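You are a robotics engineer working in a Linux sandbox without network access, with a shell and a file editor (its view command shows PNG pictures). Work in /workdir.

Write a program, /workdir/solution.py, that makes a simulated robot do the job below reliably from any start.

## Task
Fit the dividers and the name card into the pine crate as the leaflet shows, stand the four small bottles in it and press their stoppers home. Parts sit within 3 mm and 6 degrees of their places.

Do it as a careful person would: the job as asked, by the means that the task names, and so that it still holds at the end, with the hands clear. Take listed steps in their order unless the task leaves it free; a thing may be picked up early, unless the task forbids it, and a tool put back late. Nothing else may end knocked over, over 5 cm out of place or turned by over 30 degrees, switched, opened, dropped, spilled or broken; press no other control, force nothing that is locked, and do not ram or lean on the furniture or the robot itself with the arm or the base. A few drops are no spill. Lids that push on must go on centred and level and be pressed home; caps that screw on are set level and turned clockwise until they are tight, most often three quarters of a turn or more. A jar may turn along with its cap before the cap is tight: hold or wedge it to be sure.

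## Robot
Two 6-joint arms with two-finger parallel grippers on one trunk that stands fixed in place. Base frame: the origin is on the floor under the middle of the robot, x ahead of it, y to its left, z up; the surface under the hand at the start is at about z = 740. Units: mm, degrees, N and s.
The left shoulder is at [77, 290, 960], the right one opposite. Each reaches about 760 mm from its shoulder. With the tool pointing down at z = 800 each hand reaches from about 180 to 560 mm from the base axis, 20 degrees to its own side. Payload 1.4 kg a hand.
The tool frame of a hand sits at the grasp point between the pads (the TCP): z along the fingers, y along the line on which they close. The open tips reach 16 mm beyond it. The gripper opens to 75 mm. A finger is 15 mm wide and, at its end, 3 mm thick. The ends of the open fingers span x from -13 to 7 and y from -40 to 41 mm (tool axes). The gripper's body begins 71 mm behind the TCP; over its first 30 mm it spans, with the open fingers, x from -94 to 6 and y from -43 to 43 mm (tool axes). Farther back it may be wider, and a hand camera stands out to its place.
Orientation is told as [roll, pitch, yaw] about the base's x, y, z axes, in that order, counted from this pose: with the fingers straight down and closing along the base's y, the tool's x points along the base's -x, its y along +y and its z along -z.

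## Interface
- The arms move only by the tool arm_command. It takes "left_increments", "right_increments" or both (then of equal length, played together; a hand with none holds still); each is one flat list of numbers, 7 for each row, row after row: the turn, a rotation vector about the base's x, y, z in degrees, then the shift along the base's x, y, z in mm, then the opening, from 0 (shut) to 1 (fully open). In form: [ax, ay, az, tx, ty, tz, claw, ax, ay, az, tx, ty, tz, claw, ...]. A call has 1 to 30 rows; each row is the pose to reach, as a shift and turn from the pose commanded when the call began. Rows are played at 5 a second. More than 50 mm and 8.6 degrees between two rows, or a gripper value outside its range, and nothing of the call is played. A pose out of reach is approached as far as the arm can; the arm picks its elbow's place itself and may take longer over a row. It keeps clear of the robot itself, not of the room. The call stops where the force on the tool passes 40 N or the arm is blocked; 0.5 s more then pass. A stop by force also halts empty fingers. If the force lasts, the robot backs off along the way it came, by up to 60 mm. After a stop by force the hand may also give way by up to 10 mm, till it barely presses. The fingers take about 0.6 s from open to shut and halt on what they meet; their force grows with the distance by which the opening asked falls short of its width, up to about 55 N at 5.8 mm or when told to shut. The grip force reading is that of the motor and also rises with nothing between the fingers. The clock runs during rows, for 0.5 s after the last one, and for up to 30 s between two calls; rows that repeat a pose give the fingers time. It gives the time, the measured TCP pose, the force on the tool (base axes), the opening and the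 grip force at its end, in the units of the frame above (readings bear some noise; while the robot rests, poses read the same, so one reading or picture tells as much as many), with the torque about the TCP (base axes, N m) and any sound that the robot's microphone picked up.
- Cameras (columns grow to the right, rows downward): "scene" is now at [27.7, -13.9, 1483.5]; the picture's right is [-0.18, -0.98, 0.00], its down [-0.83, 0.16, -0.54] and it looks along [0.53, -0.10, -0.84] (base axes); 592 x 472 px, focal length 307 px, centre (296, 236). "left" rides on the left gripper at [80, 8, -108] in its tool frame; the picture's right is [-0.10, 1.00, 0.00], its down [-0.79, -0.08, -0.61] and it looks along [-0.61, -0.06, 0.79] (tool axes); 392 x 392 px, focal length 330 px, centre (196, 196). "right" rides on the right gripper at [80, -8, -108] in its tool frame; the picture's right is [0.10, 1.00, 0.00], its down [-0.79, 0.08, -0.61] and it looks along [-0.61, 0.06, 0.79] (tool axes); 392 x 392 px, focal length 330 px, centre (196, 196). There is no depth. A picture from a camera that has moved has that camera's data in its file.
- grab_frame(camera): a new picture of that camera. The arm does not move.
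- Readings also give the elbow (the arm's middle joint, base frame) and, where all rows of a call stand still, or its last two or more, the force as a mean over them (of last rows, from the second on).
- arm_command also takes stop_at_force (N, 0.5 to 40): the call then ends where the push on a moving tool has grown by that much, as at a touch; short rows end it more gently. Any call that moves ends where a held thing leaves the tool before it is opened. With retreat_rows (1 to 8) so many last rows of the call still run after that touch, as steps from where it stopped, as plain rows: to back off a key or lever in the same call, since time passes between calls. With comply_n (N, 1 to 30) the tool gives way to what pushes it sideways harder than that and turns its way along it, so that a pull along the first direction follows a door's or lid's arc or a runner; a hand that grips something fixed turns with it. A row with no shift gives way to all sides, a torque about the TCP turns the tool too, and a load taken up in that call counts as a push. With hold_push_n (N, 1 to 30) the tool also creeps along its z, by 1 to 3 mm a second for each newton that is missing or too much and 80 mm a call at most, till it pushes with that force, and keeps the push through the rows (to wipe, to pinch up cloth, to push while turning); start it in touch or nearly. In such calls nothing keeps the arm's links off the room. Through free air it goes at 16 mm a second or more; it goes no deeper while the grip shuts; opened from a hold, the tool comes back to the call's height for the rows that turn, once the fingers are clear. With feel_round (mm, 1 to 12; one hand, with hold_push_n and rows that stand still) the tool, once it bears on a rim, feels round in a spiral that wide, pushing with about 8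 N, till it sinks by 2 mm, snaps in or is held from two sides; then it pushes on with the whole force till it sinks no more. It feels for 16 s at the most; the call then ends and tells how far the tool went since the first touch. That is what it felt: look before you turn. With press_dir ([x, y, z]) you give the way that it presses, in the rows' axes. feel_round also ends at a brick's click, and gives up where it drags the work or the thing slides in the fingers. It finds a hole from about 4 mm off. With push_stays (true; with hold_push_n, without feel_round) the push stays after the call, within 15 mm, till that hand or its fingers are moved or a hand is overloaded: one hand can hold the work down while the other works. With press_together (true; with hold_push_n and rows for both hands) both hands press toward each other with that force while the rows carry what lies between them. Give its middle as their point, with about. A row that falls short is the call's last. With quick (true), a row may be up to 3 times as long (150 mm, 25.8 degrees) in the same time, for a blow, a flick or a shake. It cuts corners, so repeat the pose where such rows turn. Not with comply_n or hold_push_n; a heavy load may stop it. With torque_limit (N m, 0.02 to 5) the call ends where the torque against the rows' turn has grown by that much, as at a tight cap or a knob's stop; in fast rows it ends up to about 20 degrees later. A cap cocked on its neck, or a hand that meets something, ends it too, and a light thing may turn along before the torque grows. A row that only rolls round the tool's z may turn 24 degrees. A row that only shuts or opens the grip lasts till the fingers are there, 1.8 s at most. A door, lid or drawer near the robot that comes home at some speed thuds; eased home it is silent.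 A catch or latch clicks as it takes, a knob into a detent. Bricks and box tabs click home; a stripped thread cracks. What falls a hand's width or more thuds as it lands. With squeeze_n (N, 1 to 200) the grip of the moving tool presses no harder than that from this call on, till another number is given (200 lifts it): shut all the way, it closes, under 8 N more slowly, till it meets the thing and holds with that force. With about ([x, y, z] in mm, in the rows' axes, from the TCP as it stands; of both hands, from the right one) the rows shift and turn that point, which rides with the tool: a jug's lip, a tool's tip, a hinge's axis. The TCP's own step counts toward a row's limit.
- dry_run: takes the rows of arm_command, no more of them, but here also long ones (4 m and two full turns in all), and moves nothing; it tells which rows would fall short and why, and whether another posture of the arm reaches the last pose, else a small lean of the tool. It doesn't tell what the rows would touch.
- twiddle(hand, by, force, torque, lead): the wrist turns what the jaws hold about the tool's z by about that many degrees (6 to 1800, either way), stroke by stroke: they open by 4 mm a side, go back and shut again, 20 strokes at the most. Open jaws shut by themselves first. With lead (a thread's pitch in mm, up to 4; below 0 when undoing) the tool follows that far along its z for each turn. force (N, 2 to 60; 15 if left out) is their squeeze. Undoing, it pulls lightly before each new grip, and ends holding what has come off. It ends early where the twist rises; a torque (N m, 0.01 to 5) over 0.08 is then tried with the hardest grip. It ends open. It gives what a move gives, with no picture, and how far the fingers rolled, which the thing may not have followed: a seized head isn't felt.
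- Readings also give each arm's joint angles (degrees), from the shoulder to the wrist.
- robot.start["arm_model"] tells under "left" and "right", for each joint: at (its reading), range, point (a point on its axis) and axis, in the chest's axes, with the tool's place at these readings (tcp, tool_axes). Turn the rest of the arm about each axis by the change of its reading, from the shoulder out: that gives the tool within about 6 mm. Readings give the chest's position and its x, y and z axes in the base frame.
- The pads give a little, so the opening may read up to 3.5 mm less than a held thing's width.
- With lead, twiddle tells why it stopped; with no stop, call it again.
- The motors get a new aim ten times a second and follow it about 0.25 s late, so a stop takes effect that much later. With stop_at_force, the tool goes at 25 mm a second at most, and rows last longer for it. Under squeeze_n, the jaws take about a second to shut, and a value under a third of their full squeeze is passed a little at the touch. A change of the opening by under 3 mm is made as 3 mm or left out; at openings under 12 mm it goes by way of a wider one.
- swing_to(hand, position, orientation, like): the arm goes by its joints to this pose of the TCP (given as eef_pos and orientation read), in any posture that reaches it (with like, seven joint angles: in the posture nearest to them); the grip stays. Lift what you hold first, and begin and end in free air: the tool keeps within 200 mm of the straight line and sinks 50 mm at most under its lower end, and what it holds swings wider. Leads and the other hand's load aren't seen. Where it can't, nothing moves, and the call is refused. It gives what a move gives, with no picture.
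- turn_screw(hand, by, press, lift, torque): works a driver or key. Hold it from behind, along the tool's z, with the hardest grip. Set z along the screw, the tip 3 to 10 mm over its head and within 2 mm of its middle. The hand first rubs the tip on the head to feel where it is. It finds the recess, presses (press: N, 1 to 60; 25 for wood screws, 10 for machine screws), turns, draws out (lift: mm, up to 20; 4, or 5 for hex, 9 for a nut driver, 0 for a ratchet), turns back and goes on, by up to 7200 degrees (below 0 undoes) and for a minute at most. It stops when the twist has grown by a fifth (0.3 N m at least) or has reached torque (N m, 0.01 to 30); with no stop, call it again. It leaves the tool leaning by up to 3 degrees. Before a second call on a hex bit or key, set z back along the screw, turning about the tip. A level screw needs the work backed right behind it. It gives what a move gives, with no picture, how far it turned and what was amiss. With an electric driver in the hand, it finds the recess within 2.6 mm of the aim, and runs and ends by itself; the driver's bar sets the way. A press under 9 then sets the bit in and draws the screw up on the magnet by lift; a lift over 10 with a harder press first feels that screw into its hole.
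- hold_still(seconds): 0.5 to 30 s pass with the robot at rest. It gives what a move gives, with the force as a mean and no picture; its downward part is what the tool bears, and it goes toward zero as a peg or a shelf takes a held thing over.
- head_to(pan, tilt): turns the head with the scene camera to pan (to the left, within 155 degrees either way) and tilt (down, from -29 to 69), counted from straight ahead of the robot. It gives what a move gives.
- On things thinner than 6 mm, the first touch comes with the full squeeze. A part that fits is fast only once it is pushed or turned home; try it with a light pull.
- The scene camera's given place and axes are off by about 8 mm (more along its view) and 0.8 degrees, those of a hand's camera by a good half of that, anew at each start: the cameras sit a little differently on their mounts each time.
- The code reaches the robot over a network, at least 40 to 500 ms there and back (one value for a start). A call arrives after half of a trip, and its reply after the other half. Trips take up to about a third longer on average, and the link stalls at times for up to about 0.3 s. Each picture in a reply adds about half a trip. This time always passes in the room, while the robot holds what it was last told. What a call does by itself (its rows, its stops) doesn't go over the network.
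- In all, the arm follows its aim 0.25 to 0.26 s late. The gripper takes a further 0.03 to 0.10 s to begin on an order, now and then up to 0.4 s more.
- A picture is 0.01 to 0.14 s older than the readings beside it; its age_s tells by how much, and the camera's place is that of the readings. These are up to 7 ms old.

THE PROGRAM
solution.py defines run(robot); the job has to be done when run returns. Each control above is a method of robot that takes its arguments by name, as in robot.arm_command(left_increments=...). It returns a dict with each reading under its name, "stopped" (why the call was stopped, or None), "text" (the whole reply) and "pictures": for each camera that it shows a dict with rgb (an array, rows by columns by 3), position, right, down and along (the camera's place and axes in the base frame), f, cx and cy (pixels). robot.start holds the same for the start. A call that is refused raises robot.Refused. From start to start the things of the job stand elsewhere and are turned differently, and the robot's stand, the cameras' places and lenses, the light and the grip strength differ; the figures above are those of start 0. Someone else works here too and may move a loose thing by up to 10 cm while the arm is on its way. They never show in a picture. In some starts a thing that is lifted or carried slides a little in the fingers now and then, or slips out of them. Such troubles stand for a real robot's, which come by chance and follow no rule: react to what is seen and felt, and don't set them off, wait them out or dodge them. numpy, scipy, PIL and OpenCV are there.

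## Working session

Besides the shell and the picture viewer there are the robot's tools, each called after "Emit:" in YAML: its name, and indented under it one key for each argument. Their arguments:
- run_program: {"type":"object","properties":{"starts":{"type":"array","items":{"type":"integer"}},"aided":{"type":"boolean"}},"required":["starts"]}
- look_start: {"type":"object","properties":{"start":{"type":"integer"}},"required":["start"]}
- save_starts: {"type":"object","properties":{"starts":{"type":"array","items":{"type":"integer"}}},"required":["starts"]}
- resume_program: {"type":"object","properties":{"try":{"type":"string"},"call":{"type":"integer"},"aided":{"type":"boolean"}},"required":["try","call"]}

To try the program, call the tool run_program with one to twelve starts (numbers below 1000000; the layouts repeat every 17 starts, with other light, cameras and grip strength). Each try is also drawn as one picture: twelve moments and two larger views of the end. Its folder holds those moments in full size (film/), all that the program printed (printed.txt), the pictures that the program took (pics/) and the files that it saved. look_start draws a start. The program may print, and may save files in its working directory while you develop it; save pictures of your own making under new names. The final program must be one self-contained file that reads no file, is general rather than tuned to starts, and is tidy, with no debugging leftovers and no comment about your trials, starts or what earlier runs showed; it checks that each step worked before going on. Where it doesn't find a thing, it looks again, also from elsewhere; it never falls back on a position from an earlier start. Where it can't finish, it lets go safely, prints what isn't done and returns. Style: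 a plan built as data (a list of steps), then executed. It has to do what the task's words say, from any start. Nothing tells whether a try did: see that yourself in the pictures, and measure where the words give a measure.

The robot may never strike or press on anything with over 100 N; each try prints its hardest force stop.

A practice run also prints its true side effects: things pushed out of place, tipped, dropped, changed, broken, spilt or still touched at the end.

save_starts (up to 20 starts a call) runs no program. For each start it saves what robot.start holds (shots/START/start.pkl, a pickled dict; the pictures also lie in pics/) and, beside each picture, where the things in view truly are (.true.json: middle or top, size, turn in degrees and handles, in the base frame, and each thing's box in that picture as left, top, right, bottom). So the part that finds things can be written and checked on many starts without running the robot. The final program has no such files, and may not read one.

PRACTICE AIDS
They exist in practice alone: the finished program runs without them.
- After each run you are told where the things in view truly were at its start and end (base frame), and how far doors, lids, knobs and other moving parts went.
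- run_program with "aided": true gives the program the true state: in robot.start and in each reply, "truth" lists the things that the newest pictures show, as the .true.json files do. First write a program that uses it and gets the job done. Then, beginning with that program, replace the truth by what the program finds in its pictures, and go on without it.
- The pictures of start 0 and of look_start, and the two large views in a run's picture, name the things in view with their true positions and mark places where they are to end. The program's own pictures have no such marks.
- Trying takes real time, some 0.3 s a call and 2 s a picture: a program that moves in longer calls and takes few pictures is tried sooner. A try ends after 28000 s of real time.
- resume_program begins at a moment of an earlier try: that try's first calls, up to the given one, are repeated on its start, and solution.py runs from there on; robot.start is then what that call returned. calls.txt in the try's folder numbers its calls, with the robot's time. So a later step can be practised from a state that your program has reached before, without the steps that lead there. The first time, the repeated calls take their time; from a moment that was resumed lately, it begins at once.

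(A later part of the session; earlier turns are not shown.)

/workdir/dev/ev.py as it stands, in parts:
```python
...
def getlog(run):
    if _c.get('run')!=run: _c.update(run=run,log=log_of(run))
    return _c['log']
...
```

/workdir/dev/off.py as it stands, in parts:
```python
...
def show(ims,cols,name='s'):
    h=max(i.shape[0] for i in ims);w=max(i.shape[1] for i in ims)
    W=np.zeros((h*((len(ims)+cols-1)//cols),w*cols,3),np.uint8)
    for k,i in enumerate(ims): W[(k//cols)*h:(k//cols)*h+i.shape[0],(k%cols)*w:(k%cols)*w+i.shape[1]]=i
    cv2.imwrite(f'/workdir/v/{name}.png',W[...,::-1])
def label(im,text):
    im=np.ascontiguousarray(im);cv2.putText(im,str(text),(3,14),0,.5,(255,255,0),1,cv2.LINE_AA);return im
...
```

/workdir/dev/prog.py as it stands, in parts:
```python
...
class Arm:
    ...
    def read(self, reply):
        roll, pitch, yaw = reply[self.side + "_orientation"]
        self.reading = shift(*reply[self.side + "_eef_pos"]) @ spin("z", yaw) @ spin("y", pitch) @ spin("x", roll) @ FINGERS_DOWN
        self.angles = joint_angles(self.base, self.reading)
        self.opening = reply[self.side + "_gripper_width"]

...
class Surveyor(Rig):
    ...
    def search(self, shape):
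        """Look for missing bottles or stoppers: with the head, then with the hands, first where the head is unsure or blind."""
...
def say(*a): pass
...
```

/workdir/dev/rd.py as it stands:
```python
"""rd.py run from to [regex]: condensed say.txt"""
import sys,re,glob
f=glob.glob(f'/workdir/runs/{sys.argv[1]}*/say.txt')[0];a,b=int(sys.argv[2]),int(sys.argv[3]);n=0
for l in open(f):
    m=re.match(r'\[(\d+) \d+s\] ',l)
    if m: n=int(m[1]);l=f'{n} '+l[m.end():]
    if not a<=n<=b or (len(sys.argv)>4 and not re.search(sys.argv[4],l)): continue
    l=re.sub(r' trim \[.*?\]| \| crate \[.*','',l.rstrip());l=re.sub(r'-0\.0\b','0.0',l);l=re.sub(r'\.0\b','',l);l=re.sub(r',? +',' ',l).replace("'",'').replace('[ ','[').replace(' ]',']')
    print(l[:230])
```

Emit:
run_program:
  starts: [51,52,53,55,57,59,60,61,64,65,66,67]
  aided: true

```text
start 51: the program ran to its end; ended at 1730 s after 876 calls; force stops 0; side effects: none; picture: runs/010_start51/film.png
truly, at the start (base frame, mm): long divider middle [465.0, 270.0, 786.0], turned -90.0 degrees; short divider middle [555.0, 270.0, 786.0], turned -90.0 degrees; name card middle [385.0, 270.0, 775.0], turned -90.0 degrees; small rhubarb wine bottle middle [353.0, -196.0, 844.0], turned 67.0 degrees; small rhubarb wine bottle middle [329.0, -327.0, 844.0], turned -106.0 degrees; small rhubarb wine bottle middle [617.0, -68.0, 844.0], turned -83.0 degrees; small rhubarb wine bottle middle [363.0, 12.0, 844.0], turned -163.0 degrees; cork stopper middle [454.0, -141.0, 764.0], turned -155.0 degrees; cork stopper middle [570.0, -337.0, 764.0], turned -75.0 degrees; cork stopper middle [488.0, -329.0, 764.0], turned -140.0 degrees; cork stopper middle [580.0, -263.0, 764.0], turned 100.0 degrees
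truly, at the end (base frame, mm): long divider middle [484.0, 40.0, 794.0], turned -90.0 degrees; short divider middle [484.0, 40.0, 794.0], turned 0.0 degrees; name card middle [414.0, 40.0, 820.0], turned -90.0 degrees; small rhubarb wine bottle middle [517.0, 75.0, 852.0], turned 86.0 degrees; small rhubarb wine bottle middle [453.0, 5.0, 852.0], turned -67.0 degrees; small rhubarb wine bottle middle [455.0, 73.0, 852.0], turned -54.0 degrees; small rhubarb wine bottle middle [512.0, 4.0, 852.0], turned 172.0 degrees; cork stopper middle [517.0, 75.0, 945.0], turned -135.0 degrees; cork stopper middle [455.0, 73.0, 945.0], turned -24.0 degrees; cork stopper middle [453.0, 5.0, 945.0], turned -55.0 degrees; cork stopper middle [512.0, 4.0, 945.0], turned 128.0 degrees
Trouble in 'fit the short divider': the short divider is not where it was seen
Trouble in 'fit the short divider': the short divider is not where it was seen
Trouble in 'fit the short divider': the short divider is not where it was seen
Trouble in 'fit the short divider': the short divider is not where it was seen
Trouble in 'put in the stopper of the back right bottle': out of the right arm's reach
Trouble in 'put in the stopper of the front left bottle': the stopper is not where it was seen
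The crate is complete.
calls 877 sim 1729.3 real 2278 cpu 130

start 52: the program ran to its end; ended at 265 s after 102 calls; force stops 0; side effects: none; picture: runs/010_start52/film.png
truly, at the start (base frame, mm): long divider middle [515.0, 270.0, 786.0], turned -90.0 degrees; short divider middle [605.0, 270.0, 786.0], turned -90.0 degrees; name card middle [435.0, 270.0, 775.0], turned -90.0 degrees; small rhubarb wine bottle middle [609.0, -189.0, 844.0], turned 137.0 degrees; small rhubarb wine bottle middle [407.0, 69.0, 844.0], turned 144.0 degrees; small rhubarb wine bottle middle [590.0, -269.0, 844.0], turned 85.0 degrees; small rhubarb wine bottle middle [646.0, 8.0, 844.0], turned 74.0 degrees; cork stopper middle [404.0, -395.0, 755.0], turned 65.0 degrees; cork stopper middle [421.0, -330.0, 764.0], turned -15.0 degrees; cork stopper middle [386.0, -158.0, 764.0], turned 135.0 degrees; cork stopper middle [496.0, -97.0, 764.0], turned -137.0 degrees; pine bottle crate middle [530.0, 40.0, 784.0], turned -90.0 degrees; green work board middle [535.0, 40.0, 752.0], turned -90.0 degrees
truly, at the end (base frame, mm): long divider middle [459.0, -2.0, 794.0], turned -78.0 degrees; short divider middle [479.0, 243.0, 794.0], turned -78.0 degrees; name card middle [314.0, 203.0, 775.0], turned -78.0 degrees; small rhubarb wine bottle middle [578.0, -211.0, 844.0], turned 148.0 degrees; small rhubarb wine bottle middle [401.0, -272.0, 844.0], turned 115.0 degrees; small rhubarb wine bottle middle [576.0, -293.0, 844.0], turned 97.0 degrees; small rhubarb wine bottle middle [574.0, -11.0, 844.0], turned 85.0 degrees; cork stopper middle [409.0, -430.0, 755.0], turned 57.0 degrees; cork stopper middle [423.0, -387.0, 764.0], turned -4.0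 degrees; cork stopper middle [353.0, -226.0, 764.0], turned 146.0 degrees; cork stopper middle [449.0, -144.0, 764.0], turned -126.0 degrees
Trouble in 'fit the short divider': the left arm was stopped: stopped in row 24 (left hand): the held thing left the tool; the commanded pose is now the measured one
Trouble in 'fit the short divider': the short divider is not where it was seen
Trouble in 'fit the short divider': the short divider is not where it was seen
Trouble in 'fit the short divider': the short divider is not where it was seen
Trouble in 'fit the short divider': the short divider is not where it was seen
Not done: fit the short divider; fit the name card; have all stoppers within reach; stand the back left bottle in the crate; stand the back right bottle in the crate; stand the front left bottle in the crate; stand the front right bottle in the crate; put in the stopper of the back left bottle; press home the stopper of the back left bottle; put in the stopper of the back right bottle; press home the stopper of the back right bottle; put in the stopper of the front left bottle; press home the stopper of the front left bottle; put in the stopper of the front right bottle; press home the stopper of the front right bottle
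calls 103 sim 265.1 real 281 cpu 28

start 53: the program ran to its end; ended at 273 s after 112 calls; force stops 0; side effects: none; picture: runs/010_start53/film.png
truly, at the start (base frame, mm): long divider middle [515.0, 370.0, 786.0], turned -90.0 degrees; short divider middle [605.0, 370.0, 786.0], turned -90.0 degrees; name card middle [435.0, 370.0, 775.0], turned -90.0 degrees; small rhubarb wine bottle middle [508.0, -92.0, 844.0], turned 90.0 degrees; small rhubarb wine bottle middle [391.0, -381.0, 765.0], turned 178.0 degrees; small rhubarb wine bottle middle [579.0, -184.0, 844.0], turned -111.0 degrees; small rhubarb wine bottle middle [600.0, -100.0, 844.0], turned -77.0 degrees; cork stopper middle [662.0, 16.0, 764.0], turned -36.0 degrees; cork stopper middle [482.0, -294.0, 755.0], turned -111.0 degrees; cork stopper middle [591.0, -24.0, 764.0], turned -87.0 degrees; cork stopper middle [533.0, -301.0, 755.0], turned -102.0 degrees; pine bottle crate middle [530.0, 140.0, 784.0], turned -90.0 degrees; green work board middle [535.0, 140.0, 752.0], turned -90.0 degrees
truly, at the end (base frame, mm): long divider middle [524.0, 143.0, 794.0], turned 91.0 degrees; short divider middle [588.0, 389.0, 795.0], turned -88.0 degrees; name card middle [418.0, 371.0, 775.0], turned -89.0 degrees; small rhubarb wine bottle middle [503.0, -89.0, 844.0], turned 92.0 degrees; small rhubarb wine bottle middle [391.0, -381.0, 765.0], turned 178.0 degrees; small rhubarb wine bottle middle [577.0, -179.0, 844.0], turned -110.0 degrees; small rhubarb wine bottle middle [595.0, -95.0, 844.0], turned -76.0 degrees; cork stopper middle [654.0, 23.0, 764.0], turned -34.0 degrees; cork stopper middle [482.0, -294.0, 755.0], turned -111.0 degrees; cork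 stopper middle [585.0, -19.0, 764.0], turned -85.0 degrees; cork stopper middle [533.0, -301.0, 755.0], turned -102.0 degrees
Trouble in 'fit the long divider': the long divider is not where it was seen
Trouble in 'fit the short divider': the left arm was stopped: stopped in row 11 (left hand): the held thing left the tool; the commanded pose is now the measured one
Trouble in 'fit the short divider': the left arm was stopped: stopped in row 15 (left hand): the held thing left the tool; the commanded pose is now the measured one
Trouble in 'fit the short divider': out of the left arm's reach
Trouble in 'fit the short divider': the left arm was stopped: stopped in row 9 (left hand): the held thing left the tool; the commanded pose is now the measured one
Trouble in 'fit the short divider': the short divider is not where it was seen
Not done: fit the short divider; fit the name card; stand the back left bottle in the crate; stand the back right bottle in the crate; stand the front left bottle in the crate; stand the front right bottle in the crate; put in the stopper of the back left bottle; press home the stopper of the back left bottle; put in the stopper of the back right bottle; press home the stopper of the back right bottle; put in the stopper of the front left bottle; press home the stopper of the front left bottle; put in the stopper of the front right bottle; press home the stopper of the front right bottle
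calls 113 sim 273.0 real 319 cpu 36

start 55: the program ran to its end; ended at 1483 s after 812 calls; force stops 0; side effects: none; picture: runs/010_start55/film.png
truly, at the start (base frame, mm): long divider middle [465.0, 370.0, 786.0], turned -90.0 degrees; short divider middle [555.0, 370.0, 786.0], turned -90.0 degrees; name card middle [385.0, 370.0, 775.0], turned -90.0 degrees; small rhubarb wine bottle middle [349.0, 81.0, 844.0], turned -81.0 degrees; small rhubarb wine bottle middle [370.0, -299.0, 835.0], turned 65.0 degrees; small rhubarb wine bottle middle [619.0, 65.0, 844.0], turned 79.0 degrees; small rhubarb wine bottle middle [515.0, -142.0, 844.0], turned -67.0 degrees; cork stopper middle [310.0, 7.0, 753.0], turned 144.0 degrees; cork stopper middle [592.0, -13.0, 764.0], turned -101.0 degrees; cork stopper middle [591.0, -177.0, 764.0], turned -28.0 degrees; cork stopper middle [334.0, -132.0, 764.0], turned 63.0 degrees; pine bottle crate middle [480.0, 140.0, 784.0], turned -90.0 degrees; green work board middle [485.0, 140.0, 752.0], turned -90.0 degrees
truly, at the end (base frame, mm): long divider middle [485.0, 140.0, 794.0], turned 90.0 degrees; short divider middle [485.0, 140.0, 794.0], turned -180.0 degrees; name card middle [415.0, 141.0, 820.0], turned -90.0 degrees; small rhubarb wine bottle middle [515.0, 175.0, 852.0], turned -60.0 degrees; small rhubarb wine bottle middle [457.0, 105.0, 852.0], turned 105.0 degrees; small rhubarb wine bottle middle [516.0, 104.0, 852.0], turned 60.0 degrees; small rhubarb wine bottle middle [456.0, 172.0, 852.0], turned -39.0 degrees; cork stopper middle [310.0, 7.0, 753.0], turned 150.0 degrees; cork stopper middle [592.0, -13.0, 764.0], turned -101.0 degrees; cork stopper middle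 [591.0, -177.0, 764.0], turned -28.0 degrees; cork stopper middle [334.0, -132.0, 764.0], turned 63.0 degrees
Trouble in 'put in the stopper of the back left bottle': the stopper is not where it was seen
Trouble in 'put in the stopper of the back left bottle': the stopper is not where it was seen
Trouble in 'put in the stopper of the back left bottle': the stopper is not where it was seen
Trouble in 'put in the stopper of the back left bottle': the stopper is not where it was seen
Trouble in 'put in the stopper of the back left bottle': the stopper is not where it was seen
Not done: put in the stopper of the back left bottle; press home the stopper of the back left bottle; put in the stopper of the back right bottle; press home the stopper of the back right bottle; put in the stopper of the front left bottle; press home the stopper of the front left bottle; put in the stopper of the front right bottle; press home the stopper of the front right bottle
calls 813 sim 1482.8 real 1858 cpu 130

start 57: the program ran to its end; ended at 1331 s after 631 calls; force stops 0; side effects: none; picture: runs/010_start57/film.png
truly, at the start (base frame, mm): long divider middle [465.0, 420.0, 786.0], turned -90.0 degrees; short divider middle [555.0, 420.0, 786.0], turned -90.0 degrees; name card middle [385.0, 420.0, 775.0], turned -90.0 degrees; small rhubarb wine bottle middle [349.0, 179.0, 844.0], turned -143.0 degrees; small rhubarb wine bottle middle [347.0, -341.0, 765.0], turned 2.0 degrees; small rhubarb wine bottle middle [618.0, 172.0, 844.0], turned 16.0 degrees; small rhubarb wine bottle middle [580.0, -114.0, 844.0], turned 49.0 degrees; cork stopper middle [348.0, -21.0, 764.0], turned 171.0 degrees; cork stopper middle [366.0, -98.0, 764.0], turned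 25.0 degrees; cork stopper middle [522.0, -278.0, 755.0], turned -136.0 degrees; cork stopper middle [336.0, 76.0, 764.0], turned 119.0 degrees; pine bottle crate middle [480.0, 190.0, 784.0], turned -90.0 degrees; green work board middle [485.0, 190.0, 752.0], turned -90.0 degrees
truly, at the end (base frame, mm): long divider middle [485.0, 190.0, 794.0], turned 90.0 degrees; short divider middle [485.0, 190.0, 794.0], turned 180.0 degrees; name card middle [415.0, 190.0, 820.0], turned -90.0 degrees; small rhubarb wine bottle middle [516.0, 224.0, 852.0], turned -121.0 degrees; small rhubarb wine bottle middle [454.0, 157.0, 852.0], turned 115.0 degrees; small rhubarb wine bottle middle [456.0, 224.0, 852.0], turned 65.0 degrees; small rhubarb wine bottle middle [515.0, 156.0, 852.0], turned 79.0 degrees; cork stopper middle [515.0, 156.0, 945.0], turned -157.0 degrees; cork stopper middle [456.0, 224.0, 945.0], turned 76.0 degrees; cork stopper middle [454.0, 157.0, 945.0], turned -174.0 degrees; cork stopper middle [516.0, 224.0, 945.0], turned 148.0 degrees
Trouble in 'stand the front right bottle in the crate': the bottle is not where it was seen
Trouble in 'put in the stopper of the front right bottle': the stopper is not where it was seen
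The crate is complete.
calls 632 sim 1331.1 real 1646 cpu 122

start 59: the program ran to its end; ended at 288 s after 108 calls; force stops 0; side effects: none; picture: runs/010_start59/film.png
truly, at the start (base frame, mm): long divider middle [515.0, 370.0, 786.0], turned -90.0 degrees; short divider middle [605.0, 370.0, 786.0], turned -90.0 degrees; name card middle [435.0, 370.0, 775.0], turned -90.0 degrees; small rhubarb wine bottle middle [654.0, -51.0, 844.0], turned 171.0 degrees; small rhubarb wine bottle middle [589.0, -202.0, 844.0], turned -30.0 degrees; small rhubarb wine bottle middle [390.0, 157.0, 844.0], turned 42.0 degrees; small rhubarb wine bottle middle [384.0, -208.0, 844.0], turned 101.0 degrees; cork stopper middle [423.0, -100.0, 764.0], turned -61.0 degrees; cork stopper middle [403.0, -34.0, 764.0], turned -11.0 degrees; cork stopper middle [604.0, -135.0, 764.0], turned 113.0 degrees; cork stopper middle [522.0, -302.0, 755.0], turned -3.0 degrees
truly, at the end (base frame, mm): long divider middle [547.0, 135.0, 794.0], turned 88.0 degrees; short divider middle [620.0, 366.0, 794.0], turned -91.0 degrees; name card middle [453.0, 368.0, 775.0], turned -92.0 degrees; small rhubarb wine bottle middle [660.0, -59.0, 844.0], turned 169.0 degrees; small rhubarb wine bottle middle [590.0, -208.0, 844.0], turned -32.0 degrees; small rhubarb wine bottle middle [477.0, -57.0, 844.0], turned 20.0 degrees; small rhubarb wine bottle middle [385.0, -208.0, 844.0], turned 99.0 degrees; cork stopper middle [427.0, -102.0, 764.0], turned -63.0 degrees; cork stopper middle [409.0, -35.0, 764.0], turned -13.0 degrees; cork stopper middle [607.0, -142.0, 764.0], turned 111.0 degrees; cork stopper middle [522.0, -302.0, 755.0], turned -3.0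 degrees
Trouble in 'fit the short divider': the left arm was stopped: stopped in row 16 (left hand): the held thing left the tool; the commanded pose is now the measured one
Trouble in 'fit the short divider': the short divider is not where it was seen
Trouble in 'fit the short divider': the short divider is not where it was seen
Trouble in 'fit the short divider': the short divider is not where it was seen
Trouble in 'fit the short divider': the short divider is not where it was seen
Not done: fit the short divider; fit the name card; stand the back left bottle in the crate; stand the back right bottle in the crate; stand the front left bottle in the crate; stand the front right bottle in the crate; put in the stopper of the back left bottle; press home the stopper of the back left bottle; put in the stopper of the back right bottle; press home the stopper of the back right bottle; put in the stopper of the front left bottle; press home the stopper of the front left bottle; put in the stopper of the front right bottle; press home the stopper of the front right bottle
calls 109 sim 287.2 real 314 cpu 31

start 60: the program ran to its end; ended at 843 s after 372 calls; force stops 0; side effects: crate bottle0 is still touched; picture: runs/010_start60/film.png
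truly, at the start (base frame, mm): long divider middle [415.0, 270.0, 786.0], turned -90.0 degrees; short divider middle [505.0, 270.0, 786.0], turned -90.0 degrees; name card middle [335.0, 270.0, 775.0], turned -90.0 degrees; small rhubarb wine bottle middle [291.0, -310.0, 844.0], turned -89.0 degrees; small rhubarb wine bottle middle [278.0, 27.0, 844.0], turned -29.0 degrees; small rhubarb wine bottle middle [490.0, -482.0, 765.0], turned 179.0 degrees; small rhubarb wine bottle middle [491.0, -285.0, 844.0], turned 111.0 degrees; cork stopper middle [322.0, -132.0, 764.0], turned 18.0 degrees; cork stopper middle [482.0, -103.0, 764.0], turned -72.0 degrees; cork stopper middle [271.0, -379.0, 755.0], turned 113.0 degrees; pine bottle crate middle [430.0, 40.0, 784.0], turned -90.0 degrees; green work board middle [435.0, 40.0, 752.0], turned -90.0 degrees
truly, at the end (base frame, mm): long divider middle [435.0, 40.0, 794.0], turned -90.0 degrees; short divider middle [436.0, 40.0, 794.0], turned 0.0 degrees; name card middle [365.0, 40.0, 820.0], turned -90.0 degrees; small rhubarb wine bottle middle [463.0, 2.0, 930.0], turned -38.0 degrees; small rhubarb wine bottle middle [467.0, 74.0, 852.0], turned 52.0 degrees; small rhubarb wine bottle middle [490.0, -482.0, 765.0], turned 179.0 degrees; small rhubarb wine bottle middle [491.0, -285.0, 844.0], turned 111.0 degrees; cork stopper middle [322.0, -132.0, 764.0], turned 18.0 degrees; cork stopper middle [482.0, -103.0, 764.0], turned -72.0 degrees; cork stopper middle [271.0, -379.0, 755.0], turned 113.0 degrees; pine bottle crate middle [430.0, 40.0, 784.0], turned -90.0 degrees; green work board middle [435.0, 40.0, 752.0], turned -90.0 degrees; crate leaflet middle [726.0, -30.0, 873.0], turned -85.0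 degrees
Trouble in 'have all stoppers within reach': the stopper is not where it was seen
Trouble in 'have all stoppers within reach': the stopper is not where it was seen
Trouble in 'stand the back right bottle in the crate': the bottle caught on an edge
Trouble in 'stand the back right bottle in the crate': out of the left arm's reach
Trouble in 'stand the back right bottle in the crate': no free way for the left arm
Trouble in 'stand the back right bottle in the crate': no free way for the left arm
Trouble in 'stand the back right bottle in the crate': no free way for the left arm
Trouble in 'stand the back right bottle in the crate': no free way for the left arm
The hands could not be cleared: no free way for the left arm
Not done: stand the back right bottle in the crate; stand the front left bottle in the crate; stand the front right bottle in the crate; put in the stopper of the back left bottle; press home the stopper of the back left bottle; put in the stopper of the back right bottle; press home the stopper of the back right bottle; put in the stopper of the front left bottle; press home the stopper of the front left bottle; put in the stopper of the front right bottle; press home the stopper of the front right bottle; clear the hands
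calls 373 sim 842.5 real 975 cpu 87

start 61: the program ran to its end; ended at 340 s after 143 calls; force stops 0; side effects: none; picture: runs/010_start61/film.png
truly, at the start (base frame, mm): long divider middle [415.0, 320.0, 786.0], turned -90.0 degrees; short divider middle [505.0, 320.0, 786.0], turned -90.0 degrees; name card middle [335.0, 320.0, 775.0], turned -90.0 degrees; small rhubarb wine bottle middle [537.0, -137.0, 844.0], turned 4.0 degrees; small rhubarb wine bottle middle [316.0, -155.0, 844.0], turned 18.0 degrees; small rhubarb wine bottle middle [281.0, 11.0, 844.0], turned -7.0 degrees; small rhubarb wine bottle middle [399.0, -441.0, 765.0], turned 4.0 degrees; cork stopper middle [461.0, -47.0, 764.0], turned -143.0 degrees; cork stopper middle [518.0, -235.0, 764.0], turned -15.0 degrees; cork stopper middle [455.0, -174.0, 764.0], turned -101.0 degrees; cork stopper middle [546.0, -78.0, 764.0], turned -87.0 degrees; pine bottle crate middle [430.0, 90.0, 784.0], turned -90.0 degrees; green work board middle [435.0, 90.0, 752.0], turned -90.0 degrees
truly, at the end (base frame, mm): long divider middle [435.0, 90.0, 794.0], turned 90.0 degrees; short divider middle [435.0, 91.0, 794.0], turned -180.0 degrees; name card middle [261.0, 306.0, 747.0], turned -93.0 degrees; small rhubarb wine bottle middle [537.0, -137.0, 844.0], turned 4.0 degrees; small rhubarb wine bottle middle [316.0, -155.0, 844.0], turned 18.0 degrees; small rhubarb wine bottle middle [281.0, 11.0, 844.0], turned -7.0 degrees; small rhubarb wine bottle middle [399.0, -441.0, 765.0], turned 4.0 degrees; cork stopper middle [461.0, -47.0, 764.0], turned -143.0 degrees; cork stopper middle [518.0, -235.0, 764.0], turned -15.0 degrees; cork stopper middle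 [455.0, -174.0, 764.0], turned -101.0 degrees; cork stopper middle [546.0, -78.0, 764.0], turned -87.0 degrees
Trouble in 'fit the name card': the left arm was stopped: stopped in row 6 (left hand): the held thing left the tool; the commanded pose is now the measured one
Trouble in 'fit the name card': the name card is not where it was seen
Trouble in 'fit the name card': the name card is not where it was seen
Trouble in 'fit the name card': the name card is not where it was seen
Trouble in 'fit the name card': the name card is not where it was seen
Not done: fit the name card; stand the back left bottle in the crate; stand the back right bottle in the crate; stand the front left bottle in the crate; stand the front right bottle in the crate; put in the stopper of the back left bottle; press home the stopper of the back left bottle; put in the stopper of the back right bottle; press home the stopper of the back right bottle; put in the stopper of the front left bottle; press home the stopper of the front left bottle; put in the stopper of the front right bottle; press home the stopper of the front right bottle
calls 144 sim 339.4 real 370 cpu 33

start 64: the program ran to its end; ended at 1060 s after 533 calls; force stops 0; side effects: none; picture: runs/010_start64/film.png
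truly, at the start (base frame, mm): long divider middle [465.0, 270.0, 786.0], turned -90.0 degrees; short divider middle [555.0, 270.0, 786.0], turned -90.0 degrees; name card middle [385.0, 270.0, 775.0], turned -90.0 degrees; small rhubarb wine bottle middle [349.0, 56.0, 844.0], turned -77.0 degrees; small rhubarb wine bottle middle [620.0, -92.0, 844.0], turned 150.0 degrees; small rhubarb wine bottle middle [524.0, -196.0, 844.0], turned 89.0 degrees; small rhubarb wine bottle middle [600.0, -266.0, 844.0], turned 127.0 degrees; cork stopper middle [400.0, -399.0, 755.0], turned -81.0 degrees; cork stopper middle [380.0, -89.0, 764.0], turned 174.0 degrees; cork stopper middle [341.0, -177.0, 764.0], turned -64.0 degrees; cork stopper middle [332.0, -277.0, 764.0], turned -45.0 degrees
truly, at the end (base frame, mm): long divider middle [485.0, 40.0, 794.0], turned -90.0 degrees; short divider middle [485.0, 40.0, 794.0], turned 0.0 degrees; name card middle [415.0, 41.0, 820.0], turned -90.0 degrees; small rhubarb wine bottle middle [516.0, 68.0, 852.0], turned -42.0 degrees; small rhubarb wine bottle middle [456.0, 75.0, 852.0], turned 171.0 degrees; small rhubarb wine bottle middle [515.0, 9.0, 852.0], turned 84.0 degrees; small rhubarb wine bottle middle [600.0, -266.0, 844.0], turned 127.0 degrees; cork stopper middle [400.0, -399.0, 755.0], turned -81.0 degrees; cork stopper middle [380.0, -89.0, 764.0], turned 174.0 degrees; cork stopper middle [341.0, -177.0, 764.0], turned -64.0 degrees; cork stopper middle [332.0, -277.0, 764.0], turned -45.0 degrees
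Trouble in 'stand the back left bottle in the crate': the left arm was stopped: stopped in row 9 (left hand): the held thing left the tool; the commanded pose is now the measured one
Not done: stand the back left bottle in the crate; stand the front right bottle in the crate; put in the stopper of the back left bottle; press home the stopper of the back left bottle; put in the stopper of the back right bottle; press home the stopper of the back right bottle; put in the stopper of the front left bottle; press home the stopper of the front left bottle; put in the stopper of the front right bottle; press home the stopper of the front right bottle
calls 534 sim 1058.8 real 1280 cpu 71

start 65: the program ran to its end; ended at 231 s after 92 calls; force stops 0; side effects: none; picture: runs/010_start65/film.png
truly, at the start (base frame, mm): long divider middle [515.0, 220.0, 786.0], turned -90.0 degrees; short divider middle [605.0, 220.0, 786.0], turned -90.0 degrees; name card middle [435.0, 220.0, 775.0], turned -90.0 degrees; small rhubarb wine bottle middle [381.0, -319.0, 844.0], turned 103.0 degrees; small rhubarb wine bottle middle [410.0, -445.0, 835.0], turned 153.0 degrees; small rhubarb wine bottle middle [662.0, -118.0, 844.0], turned -88.0 degrees; small rhubarb wine bottle middle [654.0, -252.0, 844.0], turned 8.0 degrees; cork stopper middle [380.0, -253.0, 764.0], turned 126.0 degrees; cork stopper middle [585.0, -288.0, 764.0], turned 39.0 degrees; cork stopper middle [485.0, -242.0, 764.0], turned -37.0 degrees; cork stopper middle [455.0, -149.0, 764.0], turned 130.0 degrees; pine bottle crate middle [530.0, -10.0, 784.0], turned -90.0 degrees; green work board middle [535.0, -10.0, 752.0], turned -90.0 degrees
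truly, at the end (base frame, mm): long divider middle [535.0, -10.0, 794.0], turned -90.0 degrees; short divider middle [607.0, 225.0, 794.0], turned -91.0 degrees; name card middle [434.0, 220.0, 775.0], turned -90.0 degrees; small rhubarb wine bottle middle [381.0, -319.0, 844.0], turned 103.0 degrees; small rhubarb wine bottle middle [410.0, -445.0, 835.0], turned 153.0 degrees; small rhubarb wine bottle middle [662.0, -117.0, 844.0], turned -88.0 degrees; small rhubarb wine bottle middle [654.0, -251.0, 844.0], turned 8.0 degrees; cork stopper middle [380.0, -253.0, 764.0], turned 126.0 degrees; cork stopper middle [585.0, -288.0, 764.0], turned 39.0 degrees; cork stopper middle [485.0, -242.0, 764.0], turned -37.0 degrees; cork stopper middle [455.0, -149.0, 764.0], turned 130.0 degrees
Trouble in 'fit the short divider': the left arm was stopped: stopped in row 8 (left hand): the held thing left the tool; the commanded pose is now the measured one
Trouble in 'fit the short divider': the short divider is not where it was seen
Trouble in 'fit the short divider': the short divider is not where it was seen
Trouble in 'fit the short divider': the short divider is not where it was seen
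Trouble in 'fit the short divider': the short divider is not where it was seen
Not done: fit the short divider; fit the name card; stand the back left bottle in the crate; stand the back right bottle in the crate; stand the front left bottle in the crate; stand the front right bottle in the crate; put in the stopper of the back left bottle; press home the stopper of the back left bottle; put in the stopper of the back right bottle; press home the stopper of the back right bottle; put in the stopper of the front left bottle; press home the stopper of the front left bottle; put in the stopper of the front right bottle; press home the stopper of the front right bottle
calls 93 sim 230.5 real 244 cpu 26

start 66: the program ran to its end; ended at 338 s after 139 calls; force stops 0; side effects: crate short is still touched; picture: runs/010_start66/film.png
truly, at the start (base frame, mm): long divider middle [515.0, 370.0, 786.0], turned -90.0 degrees; short divider middle [605.0, 370.0, 786.0], turned -90.0 degrees; name card middle [435.0, 370.0, 775.0], turned -90.0 degrees; small rhubarb wine bottle middle [485.0, 23.0, 844.0], turned 11.0 degrees; small rhubarb wine bottle middle [398.0, -230.0, 844.0], turned 130.0 degrees; small rhubarb wine bottle middle [659.0, 128.0, 844.0], turned 147.0 degrees; small rhubarb wine bottle middle [623.0, -236.0, 844.0], turned -166.0 degrees; cork stopper middle [616.0, -3.0, 764.0], turned -74.0 degrees; cork stopper middle [419.0, -46.0, 764.0], turned 21.0 degrees; cork stopper middle [399.0, 37.0, 764.0], turned 150.0 degrees; cork stopper middle [518.0, -81.0, 764.0], turned -47.0 degrees
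truly, at the end (base frame, mm): long divider middle [535.0, 140.0, 794.0], turned 90.0 degrees; short divider middle [526.0, 143.0, 932.0], turned -180.0 degrees; small rhubarb wine bottle middle [485.0, 23.0, 844.0], turned 11.0 degrees; small rhubarb wine bottle middle [398.0, -230.0, 844.0], turned 130.0 degrees; small rhubarb wine bottle middle [659.0, 128.0, 844.0], turned 147.0 degrees; small rhubarb wine bottle middle [623.0, -236.0, 844.0], turned -166.0 degrees; cork stopper middle [616.0, -3.0, 764.0], turned -74.0 degrees; cork stopper middle [419.0, -46.0, 764.0], turned 21.0 degrees; cork stopper middle [399.0, 37.0, 764.0], turned 150.0 degrees; cork stopper middle [518.0, -81.0, 764.0], turned -47.0 degrees; pine bottle crate middle [530.0, 140.0, 784.0], turned -90.0 degrees; green work board middle [535.0, 140.0, 752.0], turned -90.0 degrees; crate leaflet middle [864.0, 170.0, 873.0], turned -101.0 degrees
Trouble in 'fit the short divider': the left arm was stopped: stopped in row 13 (left hand): the held thing left the tool; the commanded pose is now the measured one
Trouble in 'fit the short divider': the short divider could not be made out
Trouble in 'fit the short divider': out of the left arm's reach
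Trouble in 'fit the short divider': no free way for the left arm
Trouble in 'fit the short divider': no free way for the left arm
The hands could not be cleared: no free way for the left arm
Not done: fit the short divider; fit the name card; stand the back left bottle in the crate; stand the back right bottle in the crate; stand the front left bottle in the crate; stand the front right bottle in the crate; put in the stopper of the back left bottle; press home the stopper of the back left bottle; put in the stopper of the back right bottle; press home the stopper of the back right bottle; put in the stopper of the front left bottle; press home the stopper of the front left bottle; put in the stopper of the front right bottle; press home the stopper of the front right bottle; clear the hands
calls 140 sim 338.4 real 421 cpu 34

start 67: the program ran to its end; ended at 1283 s after 680 calls; force stops 0; side effects: none; picture: runs/010_start67/film.png
truly, at the start (base frame, mm): long divider middle [415.0, 320.0, 786.0], turned -90.0 degrees; short divider middle [505.0, 320.0, 786.0], turned -90.0 degrees; name card middle [335.0, 320.0, 775.0], turned -90.0 degrees; small rhubarb wine bottle middle [286.0, -100.0, 844.0], turned -68.0 degrees; small rhubarb wine bottle middle [474.0, -430.0, 765.0], turned -177.0 degrees; small rhubarb wine bottle middle [277.0, 75.0, 844.0], turned 41.0 degrees; small rhubarb wine bottle middle [476.0, -218.0, 844.0], turned 142.0 degrees; cork stopper middle [389.0, -135.0, 764.0], turned 119.0 degrees; cork stopper middle [392.0, -306.0, 764.0], turned -38.0 degrees; cork stopper middle [282.0, -175.0, 764.0], turned -97.0 degrees; cork stopper middle [322.0, -346.0, 755.0], turned -95.0 degrees; pine bottle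 crate middle [430.0, 90.0, 784.0], turned -90.0 degrees; green work board middle [435.0, 90.0, 752.0], turned -90.0 degrees
truly, at the end (base frame, mm): long divider middle [435.0, 90.0, 794.0], turned 90.0 degrees; short divider middle [435.0, 90.0, 794.0], turned 180.0 degrees; name card middle [365.0, 90.0, 820.0], turned -90.0 degrees; small rhubarb wine bottle middle [466.0, 53.0, 852.0], turned -71.0 degrees; small rhubarb wine bottle middle [405.0, 54.0, 852.0], turned 53.0 degrees; small rhubarb wine bottle middle [467.0, 124.0, 852.0], turned 81.0 degrees; small rhubarb wine bottle middle [407.0, 124.0, 852.0], turned 161.0 degrees; cork stopper middle [467.0, 124.0, 945.0], turned 147.0 degrees; cork stopper middle [405.0, 54.0, 945.0], turned 2.0 degrees; cork stopper middle [466.0, 53.0, 945.0], turned -47.0 degrees; cork stopper middle [407.0, 124.0, 945.0], turned 1.0 degrees
The crate is complete.
calls 681 sim 1283.2 real 1630 cpu 86
```

```bash
cd /workdir; python3 dev/rd.py 010_start65 40 80 | cut -c1-200 | head -30; echo; python3 dev/rd.py 010_start66 45 100 'plan|closed|lifted|STOP|TROUBLE|truth' | cut -c1-180 | head -24
```

```text
40 look right 110 1 [-203. -154. 188.]
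43 gauge [long divider crate] n [[51 78] [122 121]] sup [0.63 0.97] x [[-0.1 0 0.1 0.1 0.4 0.3] [-0.1 -0.1 -0.1 0.6 0.5 0.2] [0.3 3.6 0.5 7 -0.4 6.8]]
43 truth long divider [-1. 6. 110.] tilt 6 yaw -91 | err [0.4 0.1 2.] lean 4.1 yaw -0.4
46 gauge [long divider crate] n [[55 103] [121 116]] sup [0.78 0.97] x [[0.1 0 0 0.4 -0.1 -0.5] [-0.1 0.1 0 0.1 0.3 0.1] [0 1.5 0.3 0.5 -0.3 1.5]]
46 truth long divider [-2. 2. 104.] tilt 2 yaw -90 | err [0.8 0.1 0.1] lean 2.2 yaw -0.1
46 aim [[-1.5 3.5 -9.7] [-1.2 3.4 -4.7]] lag [-1.63 2.08 -4.47] w 0.00
49 gauge [long divider crate] calm n [[54 94] [114 116]] sup [0.72 0.97] x [[-0.1 0 -0.1 -1.1 -1.3 0.7] [0 0 0 0.1 0.1 0.1] [0 0 0 -0.1 0 0.4]]
49 truth long divider [-2. -1. 111.] tilt 1 yaw -90 | err [0.3 0.1 -0.1] lean 0.3 yaw 0.1
49 aim [[-1.7 -0.8 -0.7] [-1.9 -0.8 -0.1]] lag [-0.57 1.09 -0.98] w 0.00
52 gauge [long divider crate] calm n [[51 92] [112 118]] sup [0.71 0.95] x [[0.1 0 0 0.5 0.5 -0.3] [0 0 0 0 -0.2 -0.3] [0 0 0 0 0 -0.2]]
52 truth long divider [0. 2. 110.] tilt 1 yaw -90 | err [0.3 0.2 -0.8] lean 0.4 yaw 0
52 aim [[0.1 2.4 -2.4] [0.1 2.4 -1.7]] lag [-0.4 1.65 -1.81] w 0.00
55 gauge [long divider crate] calm n [[55 99] [116 118]] sup [0.75 0.97] x [[0 0 -0.1 -0.5 -0.5 0.2] [0 0 0 -0.1 0 -0.1] [-0.1 0.1 0 -0.1 0 0.2]]
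55 truth long divider [-1. 1. 111.] tilt 1 yaw -90 | err [0.4 -0. -0.8] lean 0.2 yaw 0.1
55 aim [[-0.5 1.1 -1.4] [-0.7 1.1 -0.9]] lag [-0.13 1.84 -1.34] w 0.00
56 pass lag [-0.06 0.93 -2.08]
57 land lag [-0.44 0.15 0.94]
57 release lag [-0.44 0.15 0.94]
62 gauge [long divider crate] n [[59 109] [185 182]] sup [0.89 0.99] x [[0.2 -0.1 -0.1 -0.5 -0.7 0] [0.2 -0.1 0.2 0 -0.8 0] [-0.1 -0.3 0.1 1.2 -1.7 -0.3]]
62 truth long divider [0. 0. 45.] tilt 0 yaw -90 | err [0.6 -1.5 -0.3] lean 0.3 yaw 0.1
62 ===== fit the short divider
62 plan short divider [621. 206. 786.] 0 left tilt 30 [-0. 31. 69.] lean 6 score 23 direct
64 gauge [short divider] n [[68]] sup [0.88] x [[-0.1 -0.5 0.1 4 3.8 1.2]]
64 truth short divider [70. 230. 37.] tilt 0 yaw -90 | err [5.4 3.4 1.2] lean 0.5 yaw 0.1
66 gauge [short divider] n [[65 6]] sup [0.57] x [[0.1 -0.1 0.1 0.1 1.3 0.8]]
66 truth short divider [70. 230. 37.] tilt 0 yaw -90 | err [5.4 4.6 2.] lean 0.6 yaw 0.2
68 closed 4.2 lag [-0.41 0.17 3.] off [-0.15 0.02 0.34 1.39 0.32 2.71]
69 lifted 4.2 [-1.22 0.25 -22.76]
70 gauge [short divider] n [[38]] sup [0.86] x [[0.9 0.8 -0.7 -1.5 0.2 1.5]]
70 truth short divider [68. 229. 39.] tilt 5 yaw -90 | err [2.4 5.1 2.1] lean 4.9 yaw 0.2

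45 truth long divider [-2. -1. 108.] tilt 0 yaw 90 | err [-0.1 0.4 -0.3] lean 0.4 yaw 180
48 truth long divider [-1. 1. 111.] tilt 0 yaw 90 | err [0.4 0.1 -0.6] lean 0.2 yaw 180
51 truth long divider [0. 0. 109.] tilt 0 yaw 90 | err [-0.1 -0.1 -0.5] lean 0.2 yaw 180
58 truth long divider [0. 0. 45.] tilt 0 yaw 90 | err [0.1 -1. 0.4] lean 0.2 yaw -179.9
58 plan short divider [607. 381. 786.] 0 left tilt 30 [-0. 29. 68.] lean 6 score 22 direct
61 truth short divider [70. 230. 37.] tilt 0 yaw -90 | err [-1.7 -0.9 0.3] lean 0.5 yaw 0.1
63 truth short divider [70. 230. 37.] tilt 0 yaw -90 | err [-1.8 -0.5 0.8] lean 0.4 yaw 0.1
65 closed 4.4 lag [1.41 0.51 1.11] off [-0.23 -0.08 -0.49 0.87 1.17 0.67]
66 lifted 4.2 [0.47 0.72 -27.61]
67 truth short divider [68. 230. 37.] tilt 4 yaw -90 | err [-4.1 -4.3 4.5] lean 3.9 yaw -0.2
70 STOPPED stopped in row 13 (left hand): the held thing left the tool; the commanded pose is now the measured one
70 TROUBLE the left arm was stopped: stopped in row 13 (left hand): the held thing left the tool; the commanded pose is now the measured one
72 plan short divider [602. 376. 791.] 4 left tilt 20 [-0. 29. 69.] lean 7 score 29 direct
75 truth short divider [68. 237. 45.] tilt 10 yaw -89 | err [-2.8 -9.1 0.3] lean 2.8 yaw -1.8
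77 truth short divider [68. 237. 45.] tilt 10 yaw -89 | err [-2.9 -7.1 0.5] lean 3.2 yaw -2.1
79 closed 4.8 lag [1.69 0.53 1.83] off [-0.38 0.07 0.67 1.12 2.83 1.29]
80 lifted 4.4 [0.9 0.53 -26.09]
81 truth short divider [67. 237. 46.] tilt 11 yaw -89 | err [-2.2 -6.6 2.4] lean 4.9 yaw -1.3
94 TROUBLE the short divider could not be made out
96 truth short divider [65. 241. 81.] tilt 14 yaw -91 | err [-2.9 -7.6 -0.2] lean 6.5 yaw -3
```

```bash
cd /workdir && cat > dev/t30.py <<'EOF'
import re,glob,sys
for f in sorted(glob.glob(f'/workdir/runs/{sys.argv[1]}*/say.txt')):
    L=open(f).read().splitlines();o=f.split('/')[-2][4:]
    for i,l in enumerate(L):
        m=re.search(r'plan (long|short|name).*tilt (\d+) \[(.*?)\] lean (\d+)',l)
        if m: cur=f'{m[1][0]} t{m[2]}^{m[4]}'
        elif ' plan ' in l: cur=None
        m=re.search(r'lifted (\S+) \[(.*)\]',l)
        if m and cur:
            g=re.search(r' x \[\[(.*?)\]\]',L[i+1]);v=[float(x) for x in g[1].split(',')] if g else [0]*6
            o+=f' | {cur} lag %.0f,%.0f,%.0f'%tuple(map(float,m[2].split()))+' g(%.0f %.0f %.0f)'%(v[1],v[3],v[5])
    print(o[:260])
EOF
python3 dev/t30.py 010; cd dev; cat > t31.py <<'EOF'
from ev import *
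ims=[]
for run,n in (('010_start65',64),('010_start65',70),('010_start65',77),('010_start66',67)):
    log=getlog(run)
    while log[n][0]!='grab_frame' or log[n][1]['camera']=='scene': n+=1
    ims.append(label(cv2.resize(list(log[n][2]['pictures'].values())[0]['rgb'],None,fx=1.25,fy=1.25,interpolation=cv2.INTER_CUBIC),n))
show(ims,4)
EOF
python3 t31.py
```

```text
start51 | l t20^0 lag -1,0,-3 g(-0 2 -1) | s t30^3 lag -1,1,-4 g(1 -0 1) | n t0^0 lag 0,1,-1 g(-0 -0 -0)
start52 | l t30^0 lag -1,-0,-1 g(0 0 -0) | s t20^6 lag -0,-0,-27 g(0 0 2)
start53 | l t20^0 lag -1,-1,-4 g(0 0 -0) | s t10^9 lag 4,-0,-26 g(1 -0 0) | s t30^8 lag -9,0,-24 g(-0 -1 -1) | s t10^10 lag 2,0,-29 g(-0 -0 0)
start55 | l t0^0 lag -2,0,-4 g(0 -0 -0) | s t20^0 lag -1,1,-3 g(-0 0 0) | n t30^0 lag 0,1,0 g(-0 -0 0)
start57 | l t0^0 lag -3,-1,-4 g(-1 -2 -0) | s t20^0 lag -1,0,-3 g(0 0 0) | n t0^0 lag -1,-1,-3 g(0 -1 0)
start59 | l t10^0 lag -1,1,-3 g(-0 -0 -0) | s t10^6 lag 0,-0,-26 g(-0 1 0)
start60 | l t0^0 lag -1,0,-3 g(-0 2 0) | s t10^0 lag -2,1,-3 g(-0 0 0) | n t0^0 lag -1,1,-3 g(-0 -1 -0)
start61 | l t0^0 lag -3,1,-3 g(1 0 -0) | s t10^0 lag -1,-0,-2 g(-0 0 1) | n t0^0 lag 0,-0,-2 g(-0 0 0)
start64 | l t10^0 lag -0,0,-3 g(-0 -1 -0) | s t20^0 lag 1,0,-1 g(-0 -0 1) | n t0^0 lag 0,0,-2 g(-0 -0 0)
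start65 | l t40^0 lag -1,-1,-5 g(2 1 -0) | s t30^6 lag -1,0,-23 g(1 -2 2)
start66 | l t20^0 lag -0,-0,-2 g(0 1 -0) | s t30^6 lag 0,1,-28 g(1 2 -3) | s t20^7 lag 1,1,-26 g(-0 -0 -1) | s t30^7 lag -2,-2,-5 g(-3 1 2)
start67 | l t0^0 lag -1,0,-1 g(1 -0 -0) | s t10^0 lag -0,-0,-2 g(0 -0 -1) | n t0^0 lag 1,-1,-1 g(1 -1 -0)
```

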